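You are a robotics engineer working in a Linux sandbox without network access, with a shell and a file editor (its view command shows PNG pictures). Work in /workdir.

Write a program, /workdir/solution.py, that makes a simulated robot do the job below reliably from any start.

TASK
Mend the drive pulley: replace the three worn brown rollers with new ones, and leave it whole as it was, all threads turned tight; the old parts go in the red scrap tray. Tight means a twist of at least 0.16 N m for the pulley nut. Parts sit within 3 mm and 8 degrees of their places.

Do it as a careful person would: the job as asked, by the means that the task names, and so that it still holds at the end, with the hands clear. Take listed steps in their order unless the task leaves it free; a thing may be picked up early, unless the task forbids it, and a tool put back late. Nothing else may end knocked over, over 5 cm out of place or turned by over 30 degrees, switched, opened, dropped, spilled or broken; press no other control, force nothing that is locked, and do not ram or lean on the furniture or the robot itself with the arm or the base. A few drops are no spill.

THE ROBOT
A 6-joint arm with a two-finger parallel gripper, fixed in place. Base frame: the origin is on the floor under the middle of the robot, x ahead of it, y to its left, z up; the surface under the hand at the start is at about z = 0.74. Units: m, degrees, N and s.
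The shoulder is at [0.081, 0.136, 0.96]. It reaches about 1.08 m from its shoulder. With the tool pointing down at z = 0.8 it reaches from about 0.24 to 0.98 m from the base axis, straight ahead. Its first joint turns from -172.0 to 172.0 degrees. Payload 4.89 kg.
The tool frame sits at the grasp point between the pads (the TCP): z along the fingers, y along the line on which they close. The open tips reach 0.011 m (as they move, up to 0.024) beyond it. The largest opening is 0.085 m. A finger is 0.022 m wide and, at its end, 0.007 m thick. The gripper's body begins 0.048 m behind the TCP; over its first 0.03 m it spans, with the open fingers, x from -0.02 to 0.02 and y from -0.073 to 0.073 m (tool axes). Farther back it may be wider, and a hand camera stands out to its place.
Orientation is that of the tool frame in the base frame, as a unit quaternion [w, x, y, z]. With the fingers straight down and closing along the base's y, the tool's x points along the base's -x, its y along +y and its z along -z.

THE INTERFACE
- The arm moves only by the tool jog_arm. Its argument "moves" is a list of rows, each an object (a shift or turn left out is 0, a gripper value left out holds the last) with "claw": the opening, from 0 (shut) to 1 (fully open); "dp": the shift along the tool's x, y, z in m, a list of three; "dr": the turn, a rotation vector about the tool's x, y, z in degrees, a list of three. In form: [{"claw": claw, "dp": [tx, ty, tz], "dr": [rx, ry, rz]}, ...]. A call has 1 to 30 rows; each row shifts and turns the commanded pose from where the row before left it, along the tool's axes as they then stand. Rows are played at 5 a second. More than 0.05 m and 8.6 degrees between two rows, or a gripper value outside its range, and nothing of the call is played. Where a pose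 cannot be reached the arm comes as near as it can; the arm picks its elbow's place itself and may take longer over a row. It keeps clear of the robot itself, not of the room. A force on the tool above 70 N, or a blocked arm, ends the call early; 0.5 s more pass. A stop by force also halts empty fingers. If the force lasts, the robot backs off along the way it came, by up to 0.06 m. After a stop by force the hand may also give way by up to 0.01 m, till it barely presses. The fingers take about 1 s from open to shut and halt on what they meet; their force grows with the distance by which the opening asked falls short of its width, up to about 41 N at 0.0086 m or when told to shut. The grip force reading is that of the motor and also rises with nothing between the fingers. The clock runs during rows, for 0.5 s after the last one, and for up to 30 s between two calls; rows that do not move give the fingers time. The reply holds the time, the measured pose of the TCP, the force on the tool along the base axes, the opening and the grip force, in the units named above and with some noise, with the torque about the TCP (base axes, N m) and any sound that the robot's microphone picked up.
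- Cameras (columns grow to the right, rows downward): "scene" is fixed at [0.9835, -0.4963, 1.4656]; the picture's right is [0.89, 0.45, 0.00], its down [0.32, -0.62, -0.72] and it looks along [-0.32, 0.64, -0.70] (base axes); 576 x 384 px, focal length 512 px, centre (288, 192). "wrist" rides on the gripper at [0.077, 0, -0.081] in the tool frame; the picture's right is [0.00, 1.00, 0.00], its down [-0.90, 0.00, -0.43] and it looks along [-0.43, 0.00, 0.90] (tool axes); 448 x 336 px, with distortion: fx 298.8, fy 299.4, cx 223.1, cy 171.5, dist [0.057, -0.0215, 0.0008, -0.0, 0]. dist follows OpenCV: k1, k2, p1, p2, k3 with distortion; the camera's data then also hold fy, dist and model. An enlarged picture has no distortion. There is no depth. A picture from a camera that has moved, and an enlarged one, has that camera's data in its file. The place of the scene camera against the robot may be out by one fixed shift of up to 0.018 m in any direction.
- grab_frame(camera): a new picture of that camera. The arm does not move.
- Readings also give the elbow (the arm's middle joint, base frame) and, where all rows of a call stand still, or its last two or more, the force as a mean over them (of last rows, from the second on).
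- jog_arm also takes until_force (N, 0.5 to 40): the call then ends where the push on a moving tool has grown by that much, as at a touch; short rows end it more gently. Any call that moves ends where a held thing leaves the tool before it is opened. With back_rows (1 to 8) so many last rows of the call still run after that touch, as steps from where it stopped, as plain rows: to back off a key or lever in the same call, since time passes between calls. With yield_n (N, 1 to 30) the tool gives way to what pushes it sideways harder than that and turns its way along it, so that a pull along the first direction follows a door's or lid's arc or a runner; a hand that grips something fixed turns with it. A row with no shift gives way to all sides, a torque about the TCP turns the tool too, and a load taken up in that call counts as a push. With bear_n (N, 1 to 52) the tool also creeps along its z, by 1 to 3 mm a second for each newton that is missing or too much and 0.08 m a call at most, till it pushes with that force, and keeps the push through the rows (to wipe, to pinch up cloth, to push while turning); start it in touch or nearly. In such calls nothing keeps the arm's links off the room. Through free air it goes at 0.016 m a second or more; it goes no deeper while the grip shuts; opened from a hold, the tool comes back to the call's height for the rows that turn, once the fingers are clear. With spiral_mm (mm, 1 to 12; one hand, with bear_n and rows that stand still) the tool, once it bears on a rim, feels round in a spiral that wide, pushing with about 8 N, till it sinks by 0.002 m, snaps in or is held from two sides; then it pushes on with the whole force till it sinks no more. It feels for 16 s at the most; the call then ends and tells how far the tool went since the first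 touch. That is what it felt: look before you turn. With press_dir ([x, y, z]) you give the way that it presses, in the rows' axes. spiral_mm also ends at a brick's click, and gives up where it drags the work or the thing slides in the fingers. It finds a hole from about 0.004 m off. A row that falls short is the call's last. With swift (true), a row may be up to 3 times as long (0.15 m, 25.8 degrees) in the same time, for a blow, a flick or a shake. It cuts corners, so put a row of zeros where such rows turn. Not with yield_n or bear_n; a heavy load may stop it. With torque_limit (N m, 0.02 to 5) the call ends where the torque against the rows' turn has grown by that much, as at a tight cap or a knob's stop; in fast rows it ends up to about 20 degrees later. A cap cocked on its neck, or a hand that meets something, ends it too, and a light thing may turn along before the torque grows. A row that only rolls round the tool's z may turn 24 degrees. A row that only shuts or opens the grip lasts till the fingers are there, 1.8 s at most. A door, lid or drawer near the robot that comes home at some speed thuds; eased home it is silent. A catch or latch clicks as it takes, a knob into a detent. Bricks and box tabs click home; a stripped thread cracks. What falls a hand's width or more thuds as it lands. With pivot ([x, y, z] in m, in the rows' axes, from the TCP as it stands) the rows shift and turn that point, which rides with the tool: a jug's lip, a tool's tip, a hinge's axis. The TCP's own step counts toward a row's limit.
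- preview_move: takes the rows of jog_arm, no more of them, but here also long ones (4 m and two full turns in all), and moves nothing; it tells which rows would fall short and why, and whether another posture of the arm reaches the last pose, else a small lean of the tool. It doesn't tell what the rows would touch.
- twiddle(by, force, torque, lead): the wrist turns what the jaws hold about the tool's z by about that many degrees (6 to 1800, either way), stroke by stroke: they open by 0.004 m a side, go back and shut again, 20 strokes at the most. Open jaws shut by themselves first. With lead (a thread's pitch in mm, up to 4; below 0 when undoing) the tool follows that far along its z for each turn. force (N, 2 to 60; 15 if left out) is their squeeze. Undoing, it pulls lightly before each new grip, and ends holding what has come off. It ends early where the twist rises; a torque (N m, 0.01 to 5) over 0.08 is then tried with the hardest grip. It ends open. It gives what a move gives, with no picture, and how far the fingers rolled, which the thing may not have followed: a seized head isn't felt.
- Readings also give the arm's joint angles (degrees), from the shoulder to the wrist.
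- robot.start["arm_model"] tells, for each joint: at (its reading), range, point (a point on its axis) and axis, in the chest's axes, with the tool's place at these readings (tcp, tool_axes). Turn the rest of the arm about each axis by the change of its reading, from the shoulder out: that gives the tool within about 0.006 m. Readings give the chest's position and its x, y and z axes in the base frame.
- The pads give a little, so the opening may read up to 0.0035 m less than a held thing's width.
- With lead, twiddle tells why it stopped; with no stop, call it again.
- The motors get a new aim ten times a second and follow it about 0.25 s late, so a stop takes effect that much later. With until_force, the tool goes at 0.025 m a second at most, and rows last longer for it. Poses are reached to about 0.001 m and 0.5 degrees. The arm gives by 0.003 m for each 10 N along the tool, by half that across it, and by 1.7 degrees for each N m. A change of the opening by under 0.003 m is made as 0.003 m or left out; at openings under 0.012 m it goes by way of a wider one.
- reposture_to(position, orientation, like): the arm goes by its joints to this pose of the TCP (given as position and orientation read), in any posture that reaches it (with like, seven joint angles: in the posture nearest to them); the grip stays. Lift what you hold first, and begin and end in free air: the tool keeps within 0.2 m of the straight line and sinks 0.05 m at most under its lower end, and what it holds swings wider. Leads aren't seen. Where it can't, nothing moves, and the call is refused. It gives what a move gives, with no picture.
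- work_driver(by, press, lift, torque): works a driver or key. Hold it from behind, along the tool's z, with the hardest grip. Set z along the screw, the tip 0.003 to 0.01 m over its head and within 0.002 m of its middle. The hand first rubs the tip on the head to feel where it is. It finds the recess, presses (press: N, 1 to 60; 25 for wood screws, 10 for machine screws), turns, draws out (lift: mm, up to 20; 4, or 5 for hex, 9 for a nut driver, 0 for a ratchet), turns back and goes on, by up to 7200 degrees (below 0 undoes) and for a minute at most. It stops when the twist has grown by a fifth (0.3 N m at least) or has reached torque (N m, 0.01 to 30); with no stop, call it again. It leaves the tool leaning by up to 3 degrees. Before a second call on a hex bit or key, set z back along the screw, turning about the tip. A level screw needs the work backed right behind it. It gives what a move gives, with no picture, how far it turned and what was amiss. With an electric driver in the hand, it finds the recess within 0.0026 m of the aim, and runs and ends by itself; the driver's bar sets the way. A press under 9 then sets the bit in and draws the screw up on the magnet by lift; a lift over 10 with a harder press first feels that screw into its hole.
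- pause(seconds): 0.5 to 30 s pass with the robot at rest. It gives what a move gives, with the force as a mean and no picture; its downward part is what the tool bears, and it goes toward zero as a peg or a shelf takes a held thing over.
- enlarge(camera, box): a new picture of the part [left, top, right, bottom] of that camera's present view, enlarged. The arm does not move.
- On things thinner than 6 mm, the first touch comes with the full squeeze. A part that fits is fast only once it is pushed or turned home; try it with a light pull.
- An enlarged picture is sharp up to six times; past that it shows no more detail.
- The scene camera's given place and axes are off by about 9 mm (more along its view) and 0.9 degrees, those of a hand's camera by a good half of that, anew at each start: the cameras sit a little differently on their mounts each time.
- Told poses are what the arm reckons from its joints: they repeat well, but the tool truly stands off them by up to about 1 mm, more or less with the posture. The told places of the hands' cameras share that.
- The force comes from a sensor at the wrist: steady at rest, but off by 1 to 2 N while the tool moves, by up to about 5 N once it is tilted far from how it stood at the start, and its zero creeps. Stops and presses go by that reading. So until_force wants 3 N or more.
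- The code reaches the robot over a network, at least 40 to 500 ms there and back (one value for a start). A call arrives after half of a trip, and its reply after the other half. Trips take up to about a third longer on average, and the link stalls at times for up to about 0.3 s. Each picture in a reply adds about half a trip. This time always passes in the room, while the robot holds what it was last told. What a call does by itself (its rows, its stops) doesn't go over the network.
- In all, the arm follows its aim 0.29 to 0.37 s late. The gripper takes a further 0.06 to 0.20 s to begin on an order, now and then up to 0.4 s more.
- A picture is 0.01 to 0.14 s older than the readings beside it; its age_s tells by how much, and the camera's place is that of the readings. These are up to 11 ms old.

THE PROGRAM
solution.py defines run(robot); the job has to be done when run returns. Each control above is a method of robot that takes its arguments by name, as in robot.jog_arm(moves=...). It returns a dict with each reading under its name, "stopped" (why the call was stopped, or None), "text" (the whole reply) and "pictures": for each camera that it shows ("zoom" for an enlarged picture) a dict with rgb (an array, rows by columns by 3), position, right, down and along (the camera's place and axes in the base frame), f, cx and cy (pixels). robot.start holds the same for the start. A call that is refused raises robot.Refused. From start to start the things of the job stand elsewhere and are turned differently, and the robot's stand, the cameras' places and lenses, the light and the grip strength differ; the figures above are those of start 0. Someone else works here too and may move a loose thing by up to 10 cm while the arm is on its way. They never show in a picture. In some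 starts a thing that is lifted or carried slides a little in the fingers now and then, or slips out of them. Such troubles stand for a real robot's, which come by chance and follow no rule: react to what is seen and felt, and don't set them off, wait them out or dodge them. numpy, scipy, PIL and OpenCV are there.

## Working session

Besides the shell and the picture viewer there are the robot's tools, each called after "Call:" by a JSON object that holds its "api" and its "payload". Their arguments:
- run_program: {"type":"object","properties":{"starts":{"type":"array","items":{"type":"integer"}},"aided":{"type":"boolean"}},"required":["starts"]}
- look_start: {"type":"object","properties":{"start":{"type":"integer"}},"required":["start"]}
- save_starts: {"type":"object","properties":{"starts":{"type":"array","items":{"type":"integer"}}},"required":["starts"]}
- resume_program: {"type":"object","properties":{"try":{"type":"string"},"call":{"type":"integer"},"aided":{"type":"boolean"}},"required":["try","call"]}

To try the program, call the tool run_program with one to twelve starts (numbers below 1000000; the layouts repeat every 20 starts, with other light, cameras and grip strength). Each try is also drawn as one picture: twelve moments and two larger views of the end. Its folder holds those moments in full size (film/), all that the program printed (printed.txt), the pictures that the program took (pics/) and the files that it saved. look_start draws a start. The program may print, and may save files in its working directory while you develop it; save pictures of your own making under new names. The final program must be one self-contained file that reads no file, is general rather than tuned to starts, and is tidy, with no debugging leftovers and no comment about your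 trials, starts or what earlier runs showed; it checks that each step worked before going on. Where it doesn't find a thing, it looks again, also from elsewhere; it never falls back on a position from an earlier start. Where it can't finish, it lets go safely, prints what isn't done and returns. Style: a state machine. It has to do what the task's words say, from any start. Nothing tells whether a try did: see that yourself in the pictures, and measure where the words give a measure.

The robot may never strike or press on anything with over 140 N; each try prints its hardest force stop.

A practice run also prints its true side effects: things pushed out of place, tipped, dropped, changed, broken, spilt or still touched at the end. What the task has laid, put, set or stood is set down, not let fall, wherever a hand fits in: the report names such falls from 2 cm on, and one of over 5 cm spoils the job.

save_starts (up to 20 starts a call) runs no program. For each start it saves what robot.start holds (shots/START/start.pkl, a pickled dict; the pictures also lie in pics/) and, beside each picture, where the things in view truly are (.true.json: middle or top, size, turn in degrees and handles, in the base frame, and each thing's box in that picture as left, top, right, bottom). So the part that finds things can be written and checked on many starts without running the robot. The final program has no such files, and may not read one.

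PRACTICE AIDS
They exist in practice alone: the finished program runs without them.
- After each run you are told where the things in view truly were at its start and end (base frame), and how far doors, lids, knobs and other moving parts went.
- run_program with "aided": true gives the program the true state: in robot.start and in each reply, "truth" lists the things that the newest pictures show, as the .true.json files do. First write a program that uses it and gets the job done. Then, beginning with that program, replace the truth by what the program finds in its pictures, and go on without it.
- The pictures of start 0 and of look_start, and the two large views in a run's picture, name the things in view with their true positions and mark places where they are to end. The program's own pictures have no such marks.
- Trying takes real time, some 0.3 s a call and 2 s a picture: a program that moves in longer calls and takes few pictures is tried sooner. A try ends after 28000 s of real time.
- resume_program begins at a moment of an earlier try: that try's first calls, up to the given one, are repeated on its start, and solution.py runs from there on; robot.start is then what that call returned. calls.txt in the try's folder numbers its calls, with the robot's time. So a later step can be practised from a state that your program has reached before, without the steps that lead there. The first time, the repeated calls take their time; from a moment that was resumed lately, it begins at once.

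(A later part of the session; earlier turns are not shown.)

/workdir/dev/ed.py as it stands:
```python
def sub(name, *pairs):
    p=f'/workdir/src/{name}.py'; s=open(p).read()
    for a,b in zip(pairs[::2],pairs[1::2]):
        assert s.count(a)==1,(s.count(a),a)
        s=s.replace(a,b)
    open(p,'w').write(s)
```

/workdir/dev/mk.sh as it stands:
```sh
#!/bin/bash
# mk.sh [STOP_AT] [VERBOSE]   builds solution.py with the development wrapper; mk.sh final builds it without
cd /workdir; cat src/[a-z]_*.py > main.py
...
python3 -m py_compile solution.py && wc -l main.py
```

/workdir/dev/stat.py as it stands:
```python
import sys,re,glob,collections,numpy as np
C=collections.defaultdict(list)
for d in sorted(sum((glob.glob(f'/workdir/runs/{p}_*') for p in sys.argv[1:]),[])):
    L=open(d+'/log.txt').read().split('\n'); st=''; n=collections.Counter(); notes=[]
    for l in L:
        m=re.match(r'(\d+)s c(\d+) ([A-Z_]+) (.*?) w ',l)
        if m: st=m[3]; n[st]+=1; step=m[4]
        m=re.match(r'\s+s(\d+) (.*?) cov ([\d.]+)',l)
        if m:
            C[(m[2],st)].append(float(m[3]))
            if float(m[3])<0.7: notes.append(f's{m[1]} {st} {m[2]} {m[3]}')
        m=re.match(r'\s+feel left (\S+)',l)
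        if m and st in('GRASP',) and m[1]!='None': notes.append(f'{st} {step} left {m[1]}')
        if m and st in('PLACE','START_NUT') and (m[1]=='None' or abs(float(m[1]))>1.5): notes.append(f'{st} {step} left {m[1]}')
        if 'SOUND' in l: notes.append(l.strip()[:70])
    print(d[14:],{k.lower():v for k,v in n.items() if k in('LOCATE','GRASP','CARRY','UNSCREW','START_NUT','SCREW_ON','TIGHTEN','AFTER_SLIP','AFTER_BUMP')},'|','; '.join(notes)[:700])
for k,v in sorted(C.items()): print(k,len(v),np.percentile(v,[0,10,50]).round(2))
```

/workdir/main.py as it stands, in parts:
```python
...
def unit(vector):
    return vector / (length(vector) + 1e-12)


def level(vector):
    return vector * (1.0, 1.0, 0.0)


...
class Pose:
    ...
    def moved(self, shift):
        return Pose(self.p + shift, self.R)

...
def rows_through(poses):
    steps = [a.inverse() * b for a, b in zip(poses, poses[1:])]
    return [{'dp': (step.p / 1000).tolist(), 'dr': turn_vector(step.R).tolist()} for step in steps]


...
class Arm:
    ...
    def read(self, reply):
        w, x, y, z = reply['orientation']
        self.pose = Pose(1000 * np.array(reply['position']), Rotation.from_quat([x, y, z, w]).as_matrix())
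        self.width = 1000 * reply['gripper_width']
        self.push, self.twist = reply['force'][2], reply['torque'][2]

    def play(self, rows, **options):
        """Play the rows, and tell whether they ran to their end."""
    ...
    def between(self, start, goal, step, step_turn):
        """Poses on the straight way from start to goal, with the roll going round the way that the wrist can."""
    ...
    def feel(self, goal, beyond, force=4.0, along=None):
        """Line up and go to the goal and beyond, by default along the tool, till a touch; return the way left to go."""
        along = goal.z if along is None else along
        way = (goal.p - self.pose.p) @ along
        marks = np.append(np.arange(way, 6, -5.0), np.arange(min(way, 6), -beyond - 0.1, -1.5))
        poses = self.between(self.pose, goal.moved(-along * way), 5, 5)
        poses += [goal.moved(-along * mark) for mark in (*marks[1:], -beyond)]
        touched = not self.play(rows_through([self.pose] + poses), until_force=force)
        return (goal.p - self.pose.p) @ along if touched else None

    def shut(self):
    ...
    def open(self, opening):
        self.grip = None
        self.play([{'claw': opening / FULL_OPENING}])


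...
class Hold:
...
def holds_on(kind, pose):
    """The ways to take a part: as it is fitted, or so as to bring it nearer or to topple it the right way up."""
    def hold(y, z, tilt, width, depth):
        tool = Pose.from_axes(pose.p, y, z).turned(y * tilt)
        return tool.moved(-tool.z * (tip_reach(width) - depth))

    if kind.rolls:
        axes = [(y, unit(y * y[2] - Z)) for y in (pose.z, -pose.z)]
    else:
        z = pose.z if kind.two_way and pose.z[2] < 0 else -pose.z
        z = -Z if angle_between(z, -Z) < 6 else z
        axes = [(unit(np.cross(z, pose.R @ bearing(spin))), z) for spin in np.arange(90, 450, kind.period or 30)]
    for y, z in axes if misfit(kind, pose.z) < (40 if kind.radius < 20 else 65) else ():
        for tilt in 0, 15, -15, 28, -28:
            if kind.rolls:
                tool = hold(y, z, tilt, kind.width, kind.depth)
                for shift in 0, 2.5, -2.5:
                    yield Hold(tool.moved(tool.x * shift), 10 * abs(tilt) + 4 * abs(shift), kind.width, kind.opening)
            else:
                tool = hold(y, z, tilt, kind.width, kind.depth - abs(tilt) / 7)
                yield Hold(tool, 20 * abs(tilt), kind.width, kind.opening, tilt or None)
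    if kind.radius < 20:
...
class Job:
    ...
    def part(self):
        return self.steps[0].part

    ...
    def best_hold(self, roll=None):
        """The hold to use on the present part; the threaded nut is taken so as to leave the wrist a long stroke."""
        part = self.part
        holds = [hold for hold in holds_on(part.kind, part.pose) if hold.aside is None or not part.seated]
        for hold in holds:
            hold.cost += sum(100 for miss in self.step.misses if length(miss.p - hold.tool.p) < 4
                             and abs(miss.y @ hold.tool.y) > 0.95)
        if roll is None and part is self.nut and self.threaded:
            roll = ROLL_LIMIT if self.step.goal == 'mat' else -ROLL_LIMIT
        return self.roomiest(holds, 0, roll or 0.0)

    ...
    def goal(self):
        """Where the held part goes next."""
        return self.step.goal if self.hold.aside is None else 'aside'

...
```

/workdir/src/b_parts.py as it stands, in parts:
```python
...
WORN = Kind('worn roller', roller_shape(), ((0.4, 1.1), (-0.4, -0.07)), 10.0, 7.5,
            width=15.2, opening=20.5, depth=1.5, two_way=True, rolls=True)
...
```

```bash
cd /workdir/dev; python3 - <<'E'
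from ed import sub
sub('e_job',
"""            if kind.rolls:
                tool = hold(y, z, tilt, kind.width, kind.depth)
                for shift in 0, 2.5, -2.5:
                    yield Hold(tool.moved(tool.x * shift), 10 * abs(tilt) + 4 * abs(shift), kind.width, kind.opening)
            else:
                tool = hold(y, z, tilt, kind.width, kind.depth - abs(tilt) / 7)
                yield Hold(tool, 20 * abs(tilt), kind.width, kind.opening, tilt or None)
""","""            tool = hold(y, z, tilt, kind.width, kind.depth - (0 if kind.rolls else abs(tilt) / 7))
            yield Hold(tool, 15 * abs(tilt), kind.width, kind.opening, None if kind.rolls else tilt or None)
""",
"""        holds = [hold for hold in holds_on(part.kind, part.pose) if hold.aside is None or not part.seated]
""","""        pose = part.pose
        if part.seated and part.kind.rolls:     # halfway between touching the next roller and touching the guide
            pose = pose.moved(0.7 * unit(level(pose.p - self.pulley.p)))
        holds = [hold for hold in holds_on(part.kind, pose) if not (part.seated and hold.cost)]
""",
"""        part = self.part
        pose = part.pose
        if part.seated""","""        part, pose = self.part, self.part.pose
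        if part.seated""")
s=open('../src/b_parts.py').read().replace('opening=20.5','opening=19'); open('../src/b_parts.py','w').write(s)
sub('d_robot',
"""        way = (goal.p - self.pose.p) @ along
        marks = np.append(np.arange(way, 6, -5.0), np.arange(min(way, 6), -beyond - 0.1, -1.5))
        poses = self.between(self.pose, goal.moved(-along * way), 5, 5)
        poses += [goal.moved(-along * mark) for mark in (*marks[1:], -beyond)]
        touched = not self.play(rows_through([self.pose] + poses), until_force=force)
        return (goal.p - self.pose.p) @ along if touched else None
""","""        for end in 16.0, -beyond:     # the halt on the way takes the backlash out of the last stretch
            way = (goal.p - self.pose.p) @ along
            if end > 0 and way < end + 8:
                continue
            marks = [mark for mark in (*np.arange(way, 6, -5.0), *np.arange(min(way, 6), end, -1.5)) if end < mark < way]
            poses = self.between(self.pose, goal.moved(-along * way), 5, 5)
            poses += [goal.moved(-along * mark) for mark in (*marks, end)]
            if not self.play(rows_through([self.pose] + poses), until_force=force):
                return (goal.p - self.pose.p) @ along
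        return None
""")
E
./mk.sh none 1; sed -i "s/st in('PLACE','START_NUT')/st in('FIT_IN','SET_DOWN','START_NUT')/; s/'AFTER_BUMP')/'AFTER_BUMP','SET_ASIDE')/; s/if float(m\[3\])<0.7:/if float(m[3])<0.66:/" stat.py
```

```text
1491 main.py
```

Call:
{"api": "run_program", "payload": {"starts": [4,7,9], "aided": true}}

```text
start 4: the program ran to its end; ended at 598 s after 312 calls; force stops 0; side effects: none; picture: runs/016_start4/film.png
truly, at the start (base frame, m): new blue roller middle [0.708, -0.349, 0.756], turned 149.0 degrees; new blue roller middle [0.685, -0.386, 0.756], turned 149.0 degrees; new blue roller middle [0.662, -0.424, 0.756], turned 149.0 degrees; white roller middle [0.645, -0.539, 0.786], turned 90.0 degrees; ramp plate middle [0.645, -0.57, 0.804], turned -90.0 degrees; spacer ring middle [0.645, -0.57, 0.817], turned -90.0 degrees; pulley nut middle [0.645, -0.57, 0.829], turned -90.0 degrees; red scrap tray top [0.617, -0.768, 0.744], turned -68.0 degrees; brass thumb nut middle [0.728, -0.147, 0.764], turned -90.0 degrees; brass thumb nut middle [0.728, -0.197, 0.764], turned -90.0 degrees; brass thumb nut middle [0.728, -0.247, 0.764], turned -90.0 degrees; brass thumb nut middle [0.778, -0.147, 0.764], turned -90.0 degrees; pressure gauge middle [0.821, -0.18, 0.77], turned -90.0 degrees; nut board middle [0.773, -0.196, 0.748], turned -90.0 degrees
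truly, at the end (base frame, m): white roller middle [0.645, -0.539, 0.786], turned 90.0 degrees; ramp plate middle [0.645, -0.57, 0.804], turned -90.0 degrees; spacer ring middle [0.645, -0.569, 0.817], turned -91.0 degrees; pulley nut middle [0.645, -0.57, 0.829], turned 73.0 degrees; worn brown roller middle [0.614, -0.807, 0.754], turned -60.0 degrees; worn brown roller middle [0.59, -0.748, 0.754], turned -60.0 degrees; worn brown roller middle [0.624, -0.734, 0.754], turned 120.0 degrees; red scrap tray top [0.617, -0.768, 0.744], turned -68.0 degrees; red scrap tray middle [0.617, -0.768, 0.754], turned -68.0 degrees
Done: the worn rollers are in the tray, the new ones are in, and the pulley nut is tight.
END t 597.6 bench 739.82 calls 312

start 7: the program ran to its end; ended at 643 s after 335 calls; force stops 0; side effects: none; picture: runs/016_start7/film.png
truly, at the start (base frame, m): new blue roller middle [0.539, -0.279, 0.756], turned 176.0 degrees; new blue roller middle [0.536, -0.323, 0.756], turned 176.0 degrees; new blue roller middle [0.534, -0.367, 0.756], turned 176.0 degrees; ramp plate middle [0.545, -0.52, 0.804], turned -90.0 degrees; spacer ring middle [0.545, -0.52, 0.817], turned -90.0 degrees; pulley nut middle [0.545, -0.52, 0.829], turned -90.0 degrees; red scrap tray top [0.499, -0.714, 0.744], turned -97.0 degrees; brass thumb nut middle [0.628, -0.197, 0.764], turned -90.0 degrees; brass thumb nut middle [0.628, -0.147, 0.764], turned -90.0 degrees; brass thumb nut middle [0.628, -0.097, 0.764], turned -90.0 degrees; roller board middle [0.626, -0.329, 0.745], turned -94.0 degrees; yellow air inlet middle [0.721, -0.19, 0.766], turned -90.0 degrees; pressure gauge middle [0.721, -0.13, 0.77], turned -90.0 degrees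; brass thumb nut middle [0.678, -0.097, 0.764], turned -90.0 degrees; nut board middle [0.673, -0.146, 0.748], turned -90.0 degrees; blue test plate middle [0.823, -0.143, 0.754], turned -90.0 degrees
truly, at the end (base frame, m): ramp plate middle [0.545, -0.519, 0.804], turned -90.0 degrees; spacer ring middle [0.544, -0.52, 0.817], turned -90.0 degrees; pulley nut middle [0.545, -0.52, 0.829], turned 74.0 degrees; worn brown roller middle [0.516, -0.716, 0.754], turned -60.0 degrees; worn brown roller middle [0.487, -0.683, 0.754], turned -60.0 degrees; worn brown roller middle [0.52, -0.683, 0.754], turned 150.0 degrees; red scrap tray top [0.499, -0.714, 0.744], turned -97.0 degrees; red scrap tray middle [0.499, -0.714, 0.754], turned -97.0 degrees
454s c244 AFTER_SLIP ramp plate to the pulley w 0.0 z 877.2 roll 13 F -0.6 T 0.0
Done: the worn rollers are in the tray, the new ones are in, and the pulley nut is tight.
END t 642.8 bench 740.02 calls 335

start 9: the program ran to its end; ended at 593 s after 320 calls; force stops 0; side effects: none; picture: runs/016_start9/film.png
truly, at the start (base frame, m): new blue roller middle [0.786, -0.233, 0.756], turned 152.0 degrees; new blue roller middle [0.765, -0.272, 0.756], turned 152.0 degrees; new blue roller middle [0.745, -0.311, 0.756], turned 152.0 degrees; ramp plate middle [0.645, -0.47, 0.804], turned -90.0 degrees; spacer ring middle [0.645, -0.47, 0.817], turned -90.0 degrees; pulley nut middle [0.645, -0.47, 0.829], turned -90.0 degrees; red scrap tray top [0.643, -0.64, 0.744], turned -66.0 degrees
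truly, at the end (base frame, m): ramp plate middle [0.644, -0.47, 0.804], turned -90.0 degrees; worn brown roller middle [0.628, -0.65, 0.754], turned -60.0 degrees; worn brown roller middle [0.613, -0.617, 0.754], turned -60.0 degrees; worn brown roller middle [0.648, -0.606, 0.754], turned 120.0 degrees; red scrap tray top [0.643, -0.64, 0.744], turned -66.0 degrees; red scrap tray middle [0.643, -0.64, 0.754], turned -66.0 degrees; roller board middle [0.845, -0.314, 0.745], turned -118.0 degrees
Done: the worn rollers are in the tray, the new ones are in, and the pulley nut is tight.
END t 592.6 bench 739.32 calls 320
```

```bash
cd /workdir; python3 dev/stat.py 016 | grep ^016; for s in 4 7 9; do grep -A8 "GRASP worn" runs/016_start$s/log.txt | grep "feel"; done
```

```text
016_start4 {'locate': 14, 'grasp': 14, 'unscrew': 8, 'carry': 12, 'start_nut': 1, 'screw_on': 7, 'tighten': 1} | s9 SURVEY drive pulley 0.54; GRASP worn roller to the tray left 6.7; GRASP worn roller to the tray left 8.4; s172 ALIGN new roller 0.62; s303 CHECK_ALL worn roller 0.00; s305 CHECK_ALL worn roller 0.00; s306 CHECK_ALL worn roller 0.21
016_start7 {'locate': 19, 'grasp': 19, 'unscrew': 8, 'carry': 13, 'after_slip': 1, 'start_nut': 1, 'screw_on': 7, 'tighten': 1} | GRASP worn roller to the tray left 4.2; GRASP worn roller to the tray left 6.7; GRASP worn roller to the tray left 6.9; GRASP worn roller to the tray left 7.6; GRASP worn roller to the tray left 10.2; GRASP worn roller to the tray left 10.5; GRASP worn roller to the tray left -0.9; s235 CHECK_ROLLERS new roller 0.58
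016_start9 {'locate': 15, 'grasp': 15, 'unscrew': 8, 'carry': 12, 'start_nut': 1, 'screw_on': 7, 'tighten': 1} | GRASP worn roller to the tray left 7.4; SET_DOWN worn roller to the tray left 2.0; GRASP worn roller to the tray left 3.7; GRASP worn roller to the tray left 7.1; s178 ALIGN new roller 0.62; FIT_IN new roller to the pulley left -2.1; FIT_IN spacer ring to the pulley left 13.5; FIT_IN spacer ring to the pulley left 7.4; FIT_IN spacer ring to the pulley left 13.0; FIT_IN spacer ring to the pulley left 13.7; START_NUT pulley nut to the pulley left -1.6
    feel left 6.7 off[0.5 -0.7 6.7] F -0.2
    feel left None off[-0.1 0.2 -0.3] F 0.5
    feel left 8.4 off[-0.2 -0.3 8.4] F 0.0
    feel left None off[0.1 -0.3 -0.5] F 0.3
    feel left None off[0.1 -0.1 -0.3] F 0.3
    feel left 4.2 off[-0.2 0.2 4.2] F 0.4
    feel left None off[0.0 -0.3 0.3] F 0.6
    feel left 6.7 off[0.4 0.2 6.7] F 0.4
    feel left 6.9 off[0.6 0.4 6.9] F -0.2
    feel left 7.6 off[0.8 0.4 7.6] F 0.3
    feel left 10.2 off[-0.0 0.4 10.2] F 0.2
    feel left 10.5 off[0.2 -0.2 10.5] F 0.2
    feel left -0.9 off[0.7 -0.5 -0.9] F 0.4
    feel left None off[-0.0 0.4 0.2] F 0.2
    feel left 7.4 off[-0.5 0.3 7.4] F -1.0
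    feel left None off[-0.5 0.1 0.2] F 0.2
    feel left 3.7 off[0.8 0.2 3.7] F -0.4
    feel left 7.1 off[0.3 0.2 7.1] F 0.1
    feel left None off[0.3 -0.4 0.4] F 0.3
    feel left None off[-0.4 0.7 0.4] F -0.2
```

```bash
cd /workdir; grep -E "feel left (6.7|6.9|7.6|10.2|4.2)" -B3 runs/016_start7/log.txt | cut -c1-125; cat > solution.py <<'E'
import numpy as np, cv2
def run(robot):
    ims=[]
    for box in ([120,110,328,266],[180,170,268,236]):
        ims.append(robot.enlarge(camera='wrist',box=box)['pictures']['zoom']['rgb'])
    p=robot.grab_frame(camera='scene')['pictures']['scene']
    d=np.array(robot.start['position'])-[0,0,0.02]-p['position']; u=p['cx']+p['f']*d@p['right']/(d@p['along']); v=p['cy']+p['f']*d@p['down']/(d@p['along'])
    ims.append(robot.enlarge(camera='scene',box=[int(u-48),int(v-32),int(u+48),int(v+32)])['pictures']['zoom']['rgb'])
    for i,im in enumerate(ims): cv2.imwrite(f'touch{i}.png',im[...,::-1])
E
```

```text
213s c111 GRASP worn roller to the tray w 19.2 z 861.8 roll -85 F 0.5 T 0.02
      c112 t216.3 jog9 p[571.7 -504.8 824.3] j7 -85.0 F[0.3 -0.2 0.3] Tz 0.03 w 19.2 
      c113 t218.4 jog7 p[571.6 -505.1 812.9] j7 -84.7 F[0.3 -0.3 0.4] Tz 0.02 w 19.2 stopped in row 6: the force on the tool 
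    feel left 4.2 off[-0.2 0.2 4.2] F 0.4
--
250s c131 GRASP worn roller to the tray w 18.7 z 860.1 roll -29 F 0.3 T 0.04
      c132 t253.3 jog9 p[517.3 -505.0 824.2] j7 -29.2 F[0.3 -0.2 0.6] Tz 0.02 w 18.7 
      c133 t255.1 jog7 p[517.7 -504.3 815.4] j7 -28.9 F[0.2 -0.2 0.4] Tz 0.02 w 18.7 stopped in row 5: the force on the tool 
    feel left 6.7 off[0.4 0.2 6.7] F 0.4
--
258s c136 GRASP worn roller to the tray w 18.7 z 859.9 roll -29 F 0.0 T 0.0
      c137 t260.9 jog9 p[516.8 -504.5 824.6] j7 -28.9 F[0.3 -0.5 0.6] Tz 0.03 w 18.7 
      c138 t262.8 jog7 p[517.7 -504.4 815.6] j7 -29.2 F[1.6 -0.4 -0.2] Tz 0.04 w 18.7 stopped in row 5: the force on the tool
    feel left 6.9 off[0.6 0.4 6.9] F -0.2
--
265s c141 GRASP worn roller to the tray w 18.7 z 859.5 roll -29 F 0.1 T 0.0
      c142 t268.4 jog8 p[517.2 -504.1 825.3] j7 -29.3 F[-0.1 -0.5 0.6] Tz 0.03 w 18.7 
      c143 t270.2 jog8 p[517.8 -504.0 816.3] j7 -28.6 F[0.6 -0.5 0.3] Tz 0.01 w 18.7 stopped in row 5: the force on the tool 
    feel left 7.6 off[0.8 0.4 7.6] F 0.3
--
273s c146 GRASP worn roller to the tray w 18.7 z 860.1 roll -29 F 0.2 T 0.01
      c147 t276.1 jog9 p[517.5 -505.0 824.7] j7 -28.7 F[0.4 -0.7 0.7] Tz 0.03 w 18.7 
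      c148 t277.8 jog7 p[517.1 -504.2 818.9] j7 -29.2 F[0.1 -0.5 0.2] Tz 0.01 w 18.7 stopped in row 5: the force on the tool 
    feel left 10.2 off[-0.0 0.4 10.2] F 0.2
```

```bash
cd /workdir; ls; cat solution.py; wc -l src/*; cat dev/mk.sh; cat dev/wrap.py
```

```text
__pycache__
dev
main.py
pics
runs
shots
solution.py
src
src_v012
src_v014
start0
import numpy as np, cv2
def run(robot):
    ims=[]
    for box in ([120,110,328,266],[180,170,268,236]):
        ims.append(robot.enlarge(camera='wrist',box=box)['pictures']['zoom']['rgb'])
    p=robot.grab_frame(camera='scene')['pictures']['scene']
    d=np.array(robot.start['position'])-[0,0,0.02]-p['position']; u=p['cx']+p['f']*d@p['right']/(d@p['along']); v=p['cy']+p['f']*d@p['down']/(d@p['along'])
    ims.append(robot.enlarge(camera='scene',box=[int(u-48),int(v-32),int(u+48),int(v+32)])['pictures']['zoom']['rgb'])
    for i,im in enumerate(ims): cv2.imwrite(f'touch{i}.png',im[...,::-1])
  186 src/a_geometry.py
  134 src/b_parts.py
  240 src/c_vision.py
  216 src/d_robot.py
  715 src/e_job.py
 1491 total
#!/bin/bash
# mk.sh [STOP_AT] [VERBOSE]   builds solution.py with the development wrapper; mk.sh final builds it without
cd /workdir; cat src/[a-z]_*.py > main.py
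if [ "$1" = final ]; then cp main.py solution.py; else { cat main.py; echo; echo "STOP_AT='$1'; VERBOSE=${2:-0}; DROPS=${3:-0}; SEED=${4:-0}"; cat dev/wrap.py; } > solution.py; fi
python3 -m py_compile solution.py && wc -l main.py


# ===== development wrapper =====
import pickle as _pickle, time as _time, traceback as _tb
_G = dict(t=0.0, truth=[], n=0, shots=[], calls=0)
_print = print; _log = []
def print(*a, **k):
    line = ' '.join(map(str, a))
    with open('log.txt', 'a') as f: f.write(line + '\n')
    if any(w in line for w in ('AFTER_', 'Not finished', 'Done', 'END', 'Traceback', 'SET_ASIDE')): _print(line[:1600])
_NAMES = {'worn roller': 'worn brown roller', 'new roller': 'new blue roller', 'scrap tray': 'red scrap tray', 'drive pulley': 'ramp plate'}
def _f(v, d=1): return '[' + ' '.join(f'{x:.{d}f}' for x in v) + ']'
class _Robot:
    def __init__(s, robot):
        s._r = robot; s.Refused = robot.Refused; s.start = robot.start
    def __getattr__(s, name):
        def call(**kw):
            job = _G['job']
            if DROPS and name == 'jog_arm' and _G.get('state') == 'carry' and job.arm.grip and len(kw['moves']) > 5 and not getattr(job.step, 'dropped', 0) and _G['rng'].random() < DROPS:
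                job.step.dropped = 1; k = int(_G['rng'].integers(1, len(kw['moves']) - 1)); rows = [dict(m) for m in kw['moves'][:k + 1]]
                rows[k]['claw'] = (job.arm.width + 4) / 85
                r = s._r.jog_arm(**dict(kw, moves=rows)); r = s._r.jog_arm(moves=[{'claw': 0.0}]); r['stopped'] = f'SIMULATED drop at row {k} of {len(kw["moves"])}'; _G['calls'] += 1
            else: r = getattr(s._r, name)(**kw)
            _G['calls'] += 1
            if 'time' in r: _G['t'] = r['time']
            if r.get('pictures'): _G['truth'] = r.get('truth') or []
            if name == 'jog_arm' and (VERBOSE or r['stopped'] and 'as much as was asked' not in r['stopped']):
                print(f"      c{_G['calls']} t{r['time']} jog{len(kw['moves'])} p{_f(np.array(r['position'])*1e3)} j7 {r['joint angles'][6]} F{_f(r['force'])} Tz {r['torque'][2]} w {r['gripper_width']*1e3:.1f} {(r['stopped'] or '')[:110]}")
            if name == 'jog_arm':
                for l in r['text'].split('\n'):
                    if 'sound' in l.lower() or 'microphone' in l.lower() or 'hear' in l.lower(): print('      SOUND', _G['t'], l[:150])
            return r
        return call
def _true(kind, p):
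    T = [t for t in _G['truth'] if t['name'] == _NAMES.get(kind.name, kind.name) and 'centre' in t]
    if not T: return 'no truth'
    t = min(T, key=lambda t: length(np.array(t['centre']) * 1e3 - p))
    return f"err{_f(p - np.array(t['centre']) * 1e3)} yaw {t['yaw']:.0f} tilt {t['tilt']}"
_shot_init = Shot.__init__
def _init(s, picture, camera, hand):
    _shot_init(s, picture, camera, hand); s.n = _G['calls']
    _pickle.dump(dict(png=cv2.imencode('.png', picture['rgb'])[1], f=picture['f'], cx=picture['cx'], cy=picture['cy'], p=camera.p, R=camera.R, hand=hand.solids, truth=_G['truth'],
                      tool=(_G['job'].arm.pose.p, _G['job'].arm.pose.R), width=_G['job'].arm.width, state=_G.get('state'), step=str(_G['job'].steps[0]) if _G['job'].steps else '',
                      parts=[(q.kind.name, q.pose and (q.pose.p, q.pose.R)) for q in _G['job'].parts], pulley=_G['job'].pulley and (_G['job'].pulley.p, _G['job'].pulley.R),
                      held=_G['job'].held and (_G['job'].held.p, _G['job'].held.R)), open(f'shot{s.n:03d}.pkl', 'wb'))
Shot.__init__ = _init
_match = match
def match(shot, shape, poses, *a, **k):
    c, pose = _match(shot, shape, poses, *a, **k)
    kinds = [q for q in (NUT, SPACER, PLATE, WORN, NEW, SOUND, TRAY, PULLEY) if q.shape is shape]
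    if kinds: print(f"    s{shot.n} {kinds[0].name} cov {c:.2f} at{_f(pose.p)} d{_f(pose.p - poses[0].p)} yaw {pose.yaw:.1f} axis{_f(pose.z, 2)} {_true(kinds[0], pose.p) if shot.n == _G['calls'] else ''}")
    return c, pose
_fit = fit
def fit(shots, shape, pose, spread, hiders=Shape(), *a, **k):
    r = _fit(shots, shape, pose, spread, hiders, *a, **k)
    if len(shots) > 1:
        kind = [q for q in (NUT, SPACER, PLATE, WORN, NEW, SOUND, TRAY, PULLEY) if q.shape is shape]
        print(f"    joint at{_f(r[0].p)} yaw {r[0].yaw:.1f} axis{_f(r[0].z, 2)}", _true(kind[0], r[0].p) if kind else '', f"fix{_f(r[1].p, 2)}{_f(turn_vector(r[1].R), 2)}" if len(spread) > 6 else 'cov' + _f([s.coverage(shape, r[0], hiders) for s in shots], 2))
    return r
_feel = Arm.feel
def _feel2(s, goal, *a, **k):
    left = _feel(s, goal, *a, **k); print(f"    feel left {left if left is None else round(left, 1)} off{_f(s.pose.p - goal.p)} F {s.push}"); return left
Arm.feel = _feel2
def _trace(name):
    old = getattr(Job, name)
    def new(s, *a):
        _G['state'] = name
        print(f"{_G['t']:.0f}s c{_G['calls']} {name.upper()} {s.steps[0] if s.steps else ''} w {s.arm.width:.1f} z {s.arm.pose.p[2]:.1f} roll {roll_of(s.arm.pose):.0f} F {s.arm.push} T {s.arm.twist}")
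        if name == STOP_AT: return None
        return old(s, *a)
    setattr(Job, name, new)
for _n in 'find_pulley survey inspect check_rollers check_all locate approach grasp carry set_aside align fit_in set_down release unscrew start_nut screw_on tighten after_slip after_bump finish give_up'.split():
    if hasattr(Job, _n): _trace(_n)
def run(robot):
    _G['rng'] = np.random.default_rng(int(robot.start['pictures']['wrist']['rgb'].sum()) + SEED)
    job = Job(_Robot(robot)); _G['job'] = job
    try: job.run()
    except Exception: print(_tb.format_exc()[-1500:] + 'Traceback')
    print('END t', _G['t'], 'bench', round(job.bench, 2), 'calls', _G['calls'])
    if job.mat: cv2.imwrite('bare.png', job.mat.bare.astype(np.uint8) * 255)
```

```bash
cd /workdir; cat src/a_geometry.py src/b_parts.py
```

```text
"""Renew the three worn rollers of a drive pulley.

The job is a list of steps, each of which takes one part to one goal.  A state machine works them off: it finds the
part in the wrist camera's pictures by fitting the part's edges, takes it, sets it down by touch and checks the result.
Lengths are in mm and angles in degrees; only Arm and Eyes speak the robot's own units.
"""
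import math
from contextlib import suppress
from dataclasses import dataclass

import cv2
import numpy as np
from scipy.spatial.transform import Rotation

X, Y, Z = np.eye(3)


# ---------------------------------------------------------------------------------------------------------- geometry

def length(vector):
    return float(np.linalg.norm(vector))


def unit(vector):
    return vector / (length(vector) + 1e-12)


def level(vector):
    return vector * (1.0, 1.0, 0.0)


def wrap(angle, period=360.0):
    return (angle + period / 2) % period - period / 2


def turn(vector):
    return Rotation.from_rotvec(vector, degrees=True).as_matrix()


def turn_vector(matrix):
    return Rotation.from_matrix(matrix).as_rotvec(degrees=True)


def angle_between(a, b):
    return math.degrees(math.atan2(length(np.cross(a, b)), a @ b))


def swing(a, b):
    """Rotation vector of the shortest turn from direction a to direction b."""
    return unit(np.cross(a, b)) * angle_between(a, b)


def bearing(angle):
    return turn(Z * angle) @ X


class Pose:
    """A place p and an orientation R, whose columns are the axes x, y and z."""

    def __init__(self, p=(0.0, 0.0, 0.0), R=np.eye(3)):
        self.p, self.R = np.array(p, float), R
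        self.x, self.y, self.z = R.T

    @classmethod
    def upright(cls, p, yaw=0.0):
        return cls(p, turn(Z * yaw))

    @classmethod
    def from_axes(cls, p, y, z):
        return cls(p, np.column_stack([np.cross(y, z), y, z]))

    @property
    def yaw(self):
        return math.degrees(math.atan2(self.x[1], self.x[0]))

    def __mul__(self, other):
        return Pose(self.apply(other.p), self.R @ other.R)

    def inverse(self):
        return Pose(-self.p @ self.R, self.R.T)

    def apply(self, points):
        return points @ self.R.T + self.p

    def moved(self, shift):
        return Pose(self.p + shift, self.R)

    def raised_to(self, height):
        return self.moved(Z * (height - self.p[2]))

    def turned(self, vector, pivot=None):
        pivot, R = self.p if pivot is None else pivot, turn(vector)
        return Pose(pivot + R @ (self.p - pivot), R @ self.R)


class Shape:
    """Edges to look for in pictures, and convex solids that hide edges and stand in the hand's way."""

    def __init__(self, points=(), tangents=(), barrels=(), solids=()):
        self.points, self.tangents = np.reshape(points, (-1, 3)), np.reshape(tangents, (-1, 3))
        self.barrels, self.solids = list(barrels), list(solids)

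    def __add__(self, other):
        return Shape(np.vstack([self.points, other.points]), np.vstack([self.tangents, other.tangents]),
                     self.barrels + other.barrels, self.solids + other.solids)

    def at(self, pose):
        return Shape(pose.apply(self.points), self.tangents @ pose.R.T,
                     [(pose.apply(a), pose.apply(b), radius) for a, b, radius in self.barrels],
                     [(normals @ pose.R.T, offsets + normals @ pose.R.T @ pose.p) for normals, offsets in self.solids])

    def around(self, count, first=0.0):
        return join(self.at(Pose.upright((0, 0, 0), first + 360 * i / count)) for i in range(count))

    def plain(self):
        """The solids alone, without edges."""
        return Shape(solids=self.solids)

    def hides(self, points, eye):
        hidden = np.zeros(len(points), bool)
        for normals, offsets in self.solids:
            slope = (eye - points) @ normals.T + 1e-9
            crossing = (offsets - 0.15 - points @ normals.T) / slope
            hidden |= np.where(slope < 0, crossing, 0).max(1) < np.where(slope > 0, crossing, 1).min(1)
        return hidden

    def outline(self, eye):
        """Points and tangents of the edges and silhouettes that show from eye."""
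        drawing = Shape(self.points, self.tangents)
        for a, b, radius in self.barrels:
            axis = unit(b - a)
            out = eye - a - axis * ((eye - a) @ axis)
            if length(out) > 2 * radius:
                cosine = radius / length(out)
                for side in (-1, 1):
                    offset = radius * (cosine * unit(out) + side * math.sqrt(1 - cosine ** 2) * np.cross(axis, unit(out)))
                    drawing += line(a + offset, b + offset)
        seen = ~self.hides(drawing.points, eye)
        return drawing.points[seen], drawing.tangents[seen]

    def distance(self, points):
        """A lower bound of the gap between the points and the solids; below zero they overlap."""
        return min((points @ normals.T - offsets).max(1).min() for normals, offsets in self.solids)


def join(shapes):
    return sum(shapes, Shape())


def line(a, b):
    a, b = np.array(a, float), np.array(b, float)
    count = int(np.clip(length(b - a) / 1.8, 1, 16))
    return Shape(a + np.outer((np.arange(count) + 0.5) / count, b - a), np.tile(unit(b - a), (count, 1)))


def path(corners, height):
    return join(line((*a, height), (*b, height)) for a, b in zip(corners, corners[1:]))


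def polygon(count, radius, first=0.0):
    return [radius * bearing(first + 360 * i / count)[:2] for i in range(count)]


def ring(radius, height):
    spokes = np.array([(*corner, 0) for corner in polygon(int(np.clip(3 * radius, 12, 72)), 1.0)])
    return Shape(radius * spokes + height * Z, np.cross(Z, spokes))


def prism(corners, bottom, top):
    """A solid on a convex polygon whose corners run anticlockwise."""
    corners = np.array([(*corner, 0.0) for corner in corners])
    normals = np.array([unit(np.cross(side, Z)) for side in np.roll(corners, -1, 0) - corners])
    return Shape(solids=[(np.vstack([normals, Z, -Z]), np.append((normals * corners).sum(1), (top, -bottom)))])


def block(x, y, z):
    return prism([(x[0], y[0]), (x[1], y[0]), (x[1], y[1]), (x[0], y[1])], *z)


def cylinder(radius, bottom, top):
    return prism(polygon(24, radius), bottom, top) + Shape(barrels=[(bottom * Z, top * Z, radius)])


def disc(radius, bottom, top):
    return cylinder(radius, bottom, top) + ring(radius, bottom) + ring(radius, top)


# --------------------------------------------------------------------------------------------------------- the things

BENCH = 740.0           # rough height of the bench; the true one is felt
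PITCH = 1.25            # of the pulley nut's right-hand thread
THREAD_LENGTH = 7.6     # from where the nut rests on the thread's end to its seat
TIGHT = 0.16            # N m
TIGHTEN_TO = 0.28       # N m
SHAFT_TOP = 94.2        # this and the following heights count from the bench
RIM_TOP = 50.2
RIM_RADIUS = 54.6
POCKET_RADIUS = 31.0
POCKET_HEIGHT = 46.0
TRAY_FLOOR = 4.0


@dataclass
class Kind:
    """What a sort of part looks like and how it is held.  Its frame has z along its axis and lies in its middle."""
    name: str
    shape: Shape
    colour: tuple           # ranges of its warmth and greenness
    radius: float
    half: float             # half of its length along the axis
    period: float = 0.0     # turn about the axis after which it looks the same; 0 if it is round
    width: float = 0.0      # between the fingers
    opening: float = 0.0    # of the fingers on their way to it
    depth: float = 0.0      # by which the fingertips reach past its middle
    seat: float = 0.0       # height of its middle on the pulley
    two_way: bool = False   # its two ends are alike
    rolls: bool = False     # it is fitted with its axis level, and held by its ends


def nut_shape():
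    corners = polygon(6, 11.0, 30)
    ribs = join(line((*corner, -4.5), (*corner, 6.0)) for corner in corners)
    hexagon = prism(corners, -6.5, 6.5) + path(corners + corners[:1], 6.5) + ribs
    return hexagon + cylinder(12.0, -6.5, -5.0).plain() + ring(11.9, -5.8) + ring(6.27, 6.5) + ring(6.27, -6.5)


def plate_shape():
    fork = [(39.6, -6.2), (52, -6.2), (52, -2.75), (43.2, -2.75), (43.2, 2.75), (52, 2.75), (52, 6.2), (39.6, 6.2)]
    guide = block((39.6, 52), (-6.2, 6.2), (-7.2, -0.4)) + path(fork + fork[:1], -0.4)
    hub = cylinder(13.6, -4.7, 7.2) + ring(13.6, 7.2) + ring(6.4, 7.2)
    return cylinder(51.6, -7.2, -4.7).plain() + ring(51.6, -4.7) + hub + guide.around(3, 30)


def roller_shape():
    ends = join(ring(9.6, end) + ring(6.8, end) + ring(3.6, end) for end in (-7.4, 7.4))
    return cylinder(10.0, -7.4, 7.4) + ends


def tray_shape():
    half = join(line((-50, y, 13.7), (50, y, 13.7)) for y in (52.5, 55))
    half += join(line((x, -40, 13.7), (x, 40, 13.7)) for x in (62.5, 65))
    half += block((-65, 65), (52.5, 55), (-14, 13.7)) + block((62.5, 65), (-55, 55), (-14, 13.7))
    return half.around(2) + block((-65, 65), (-55, 55), (-14, -10))


def housing_shape():
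    """The open pulley, in a frame on the bench whose x axis runs through a pocket."""
    rim = ring(RIM_RADIUS, RIM_TOP) + ring(52.2, RIM_TOP) + block((52, 54.2), (-7.1, 7.1), (0, RIM_TOP)).around(24)
    fin = block((44.6, 54), (-2, 2), (0, 66))
    shaft = cylinder(12.1, 0, 56).plain() + ring(12.1, 56) + cylinder(5, 0, SHAFT_TOP).plain() + ring(5, SHAFT_TOP)
    return cylinder(54, 0, 43).plain() + cylinder(6, 0, 91.5).plain() + rim + fin.around(3, 30) + shaft


GREY = ((-0.05, 0.45), (-0.12, 0.15))
NUT = Kind('pulley nut', nut_shape(), GREY, 12.0, 6.5, period=60, width=18.8, opening=32, depth=2.8, seat=89.5)
SPACER = Kind('spacer ring', disc(10.9, -6, 6) + ring(6.4, -6) + ring(6.4, 6), GREY, 11.0, 6.0,
              width=21.3, opening=34, depth=3.5, seat=77.0, two_way=True)
PLATE = Kind('ramp plate', plate_shape(), ((0.45, 1.2), (0.36, 0.9)), 52.0, 7.2,
             period=120, width=26.8, opening=37, depth=2.0, seat=63.7)
WORN = Kind('worn roller', roller_shape(), ((0.4, 1.1), (-0.4, -0.07)), 10.0, 7.5,
            width=15.2, opening=19, depth=1.5, two_way=True, rolls=True)
NEW = Kind('new roller', roller_shape(), ((-2.0, -0.5), (-0.35, 0.2)), 10.0, 7.5,
           width=15.2, opening=24, depth=1.5, two_way=True, rolls=True)
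SOUND = Kind('white roller', roller_shape(), GREY, 10.0, 7.5,
             width=15.2, opening=19, depth=1.5, two_way=True, rolls=True)
TRAY = Kind('scrap tray', tray_shape(), ((0.6, 2.0), (-2.0, -0.55)), 60.0, 14.0, period=180)
HOUSING = housing_shape()


def whole_pulley():
    """The closed pulley, in the ramp plate's frame, with those edges of the nut that do not depend on its turn."""
    stack = SPACER.shape.at(Pose(Z * SPACER.seat)) + (disc(12, -6.5, -5).plain() + ring(11.9, -5.8) + ring(6.27, 6.5)
                                                     + cylinder(10.2, -6.5, 6.5).plain()).at(Pose(Z * NUT.seat))
    rim = ring(RIM_RADIUS, RIM_TOP) + ring(52.2, RIM_TOP) + cylinder(RIM_RADIUS, 0, RIM_TOP).plain()
    return PLATE.shape + (stack + rim).at(Pose(-Z * PLATE.seat))


PULLEY = Kind('drive pulley', whole_pulley(), PLATE.colour, PLATE.radius, PLATE.half, period=120)


def spins(kind):
    """Turns about its own axis, finely enough spaced for a fit to begin from."""
    return [turn(Z * spin) for spin in np.arange(0, kind.period or 1, max(6.0, 260 / kind.radius))]


def tilted(tilts, step, limit=360):
    return [turn(Z * yaw) @ turn(Y * tilt) for tilt in tilts for yaw in range(0, limit, step)]


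def resting_turns(kind):
    """The orientations in which a thing of that kind may lie on a level surface."""
    if kind.radius > 20:
        return spins(kind)
    if kind.two_way:
        return spins(kind) + tilted([90], 15, 180)
    return spins(kind) + [turn(X * 180) @ R for R in spins(kind)] + tilted([100], 15)


def leaning_turns(kind):
    """The orientations in which it may lean against something."""
    return spins(kind) + tilted([15, 30, 45, 60] if kind.radius > 20 else [25, 50, 70], 30)


def misfit(kind, axis):
    """The angle by which a part with its axis in that direction is off the way it is fitted."""
    angle = angle_between(axis, Z)
    return abs(angle - 90) if kind.rolls else min(angle, 180 - angle) if kind.two_way else angle


def topple_angle(kind):
    """The misfit up to which a part that is let go falls back to the way it is fitted."""
    angle = math.degrees(math.atan2(kind.radius, kind.half))
    return 90 - angle if kind.rolls else angle


def rest_height(kind, R):
    """How far the middle of a thing so turned lies above its lowest point."""
    upright = abs(R[2, 2])
    return kind.half * upright + kind.radius * math.sqrt(max(0.0, 1 - upright ** 2))
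```

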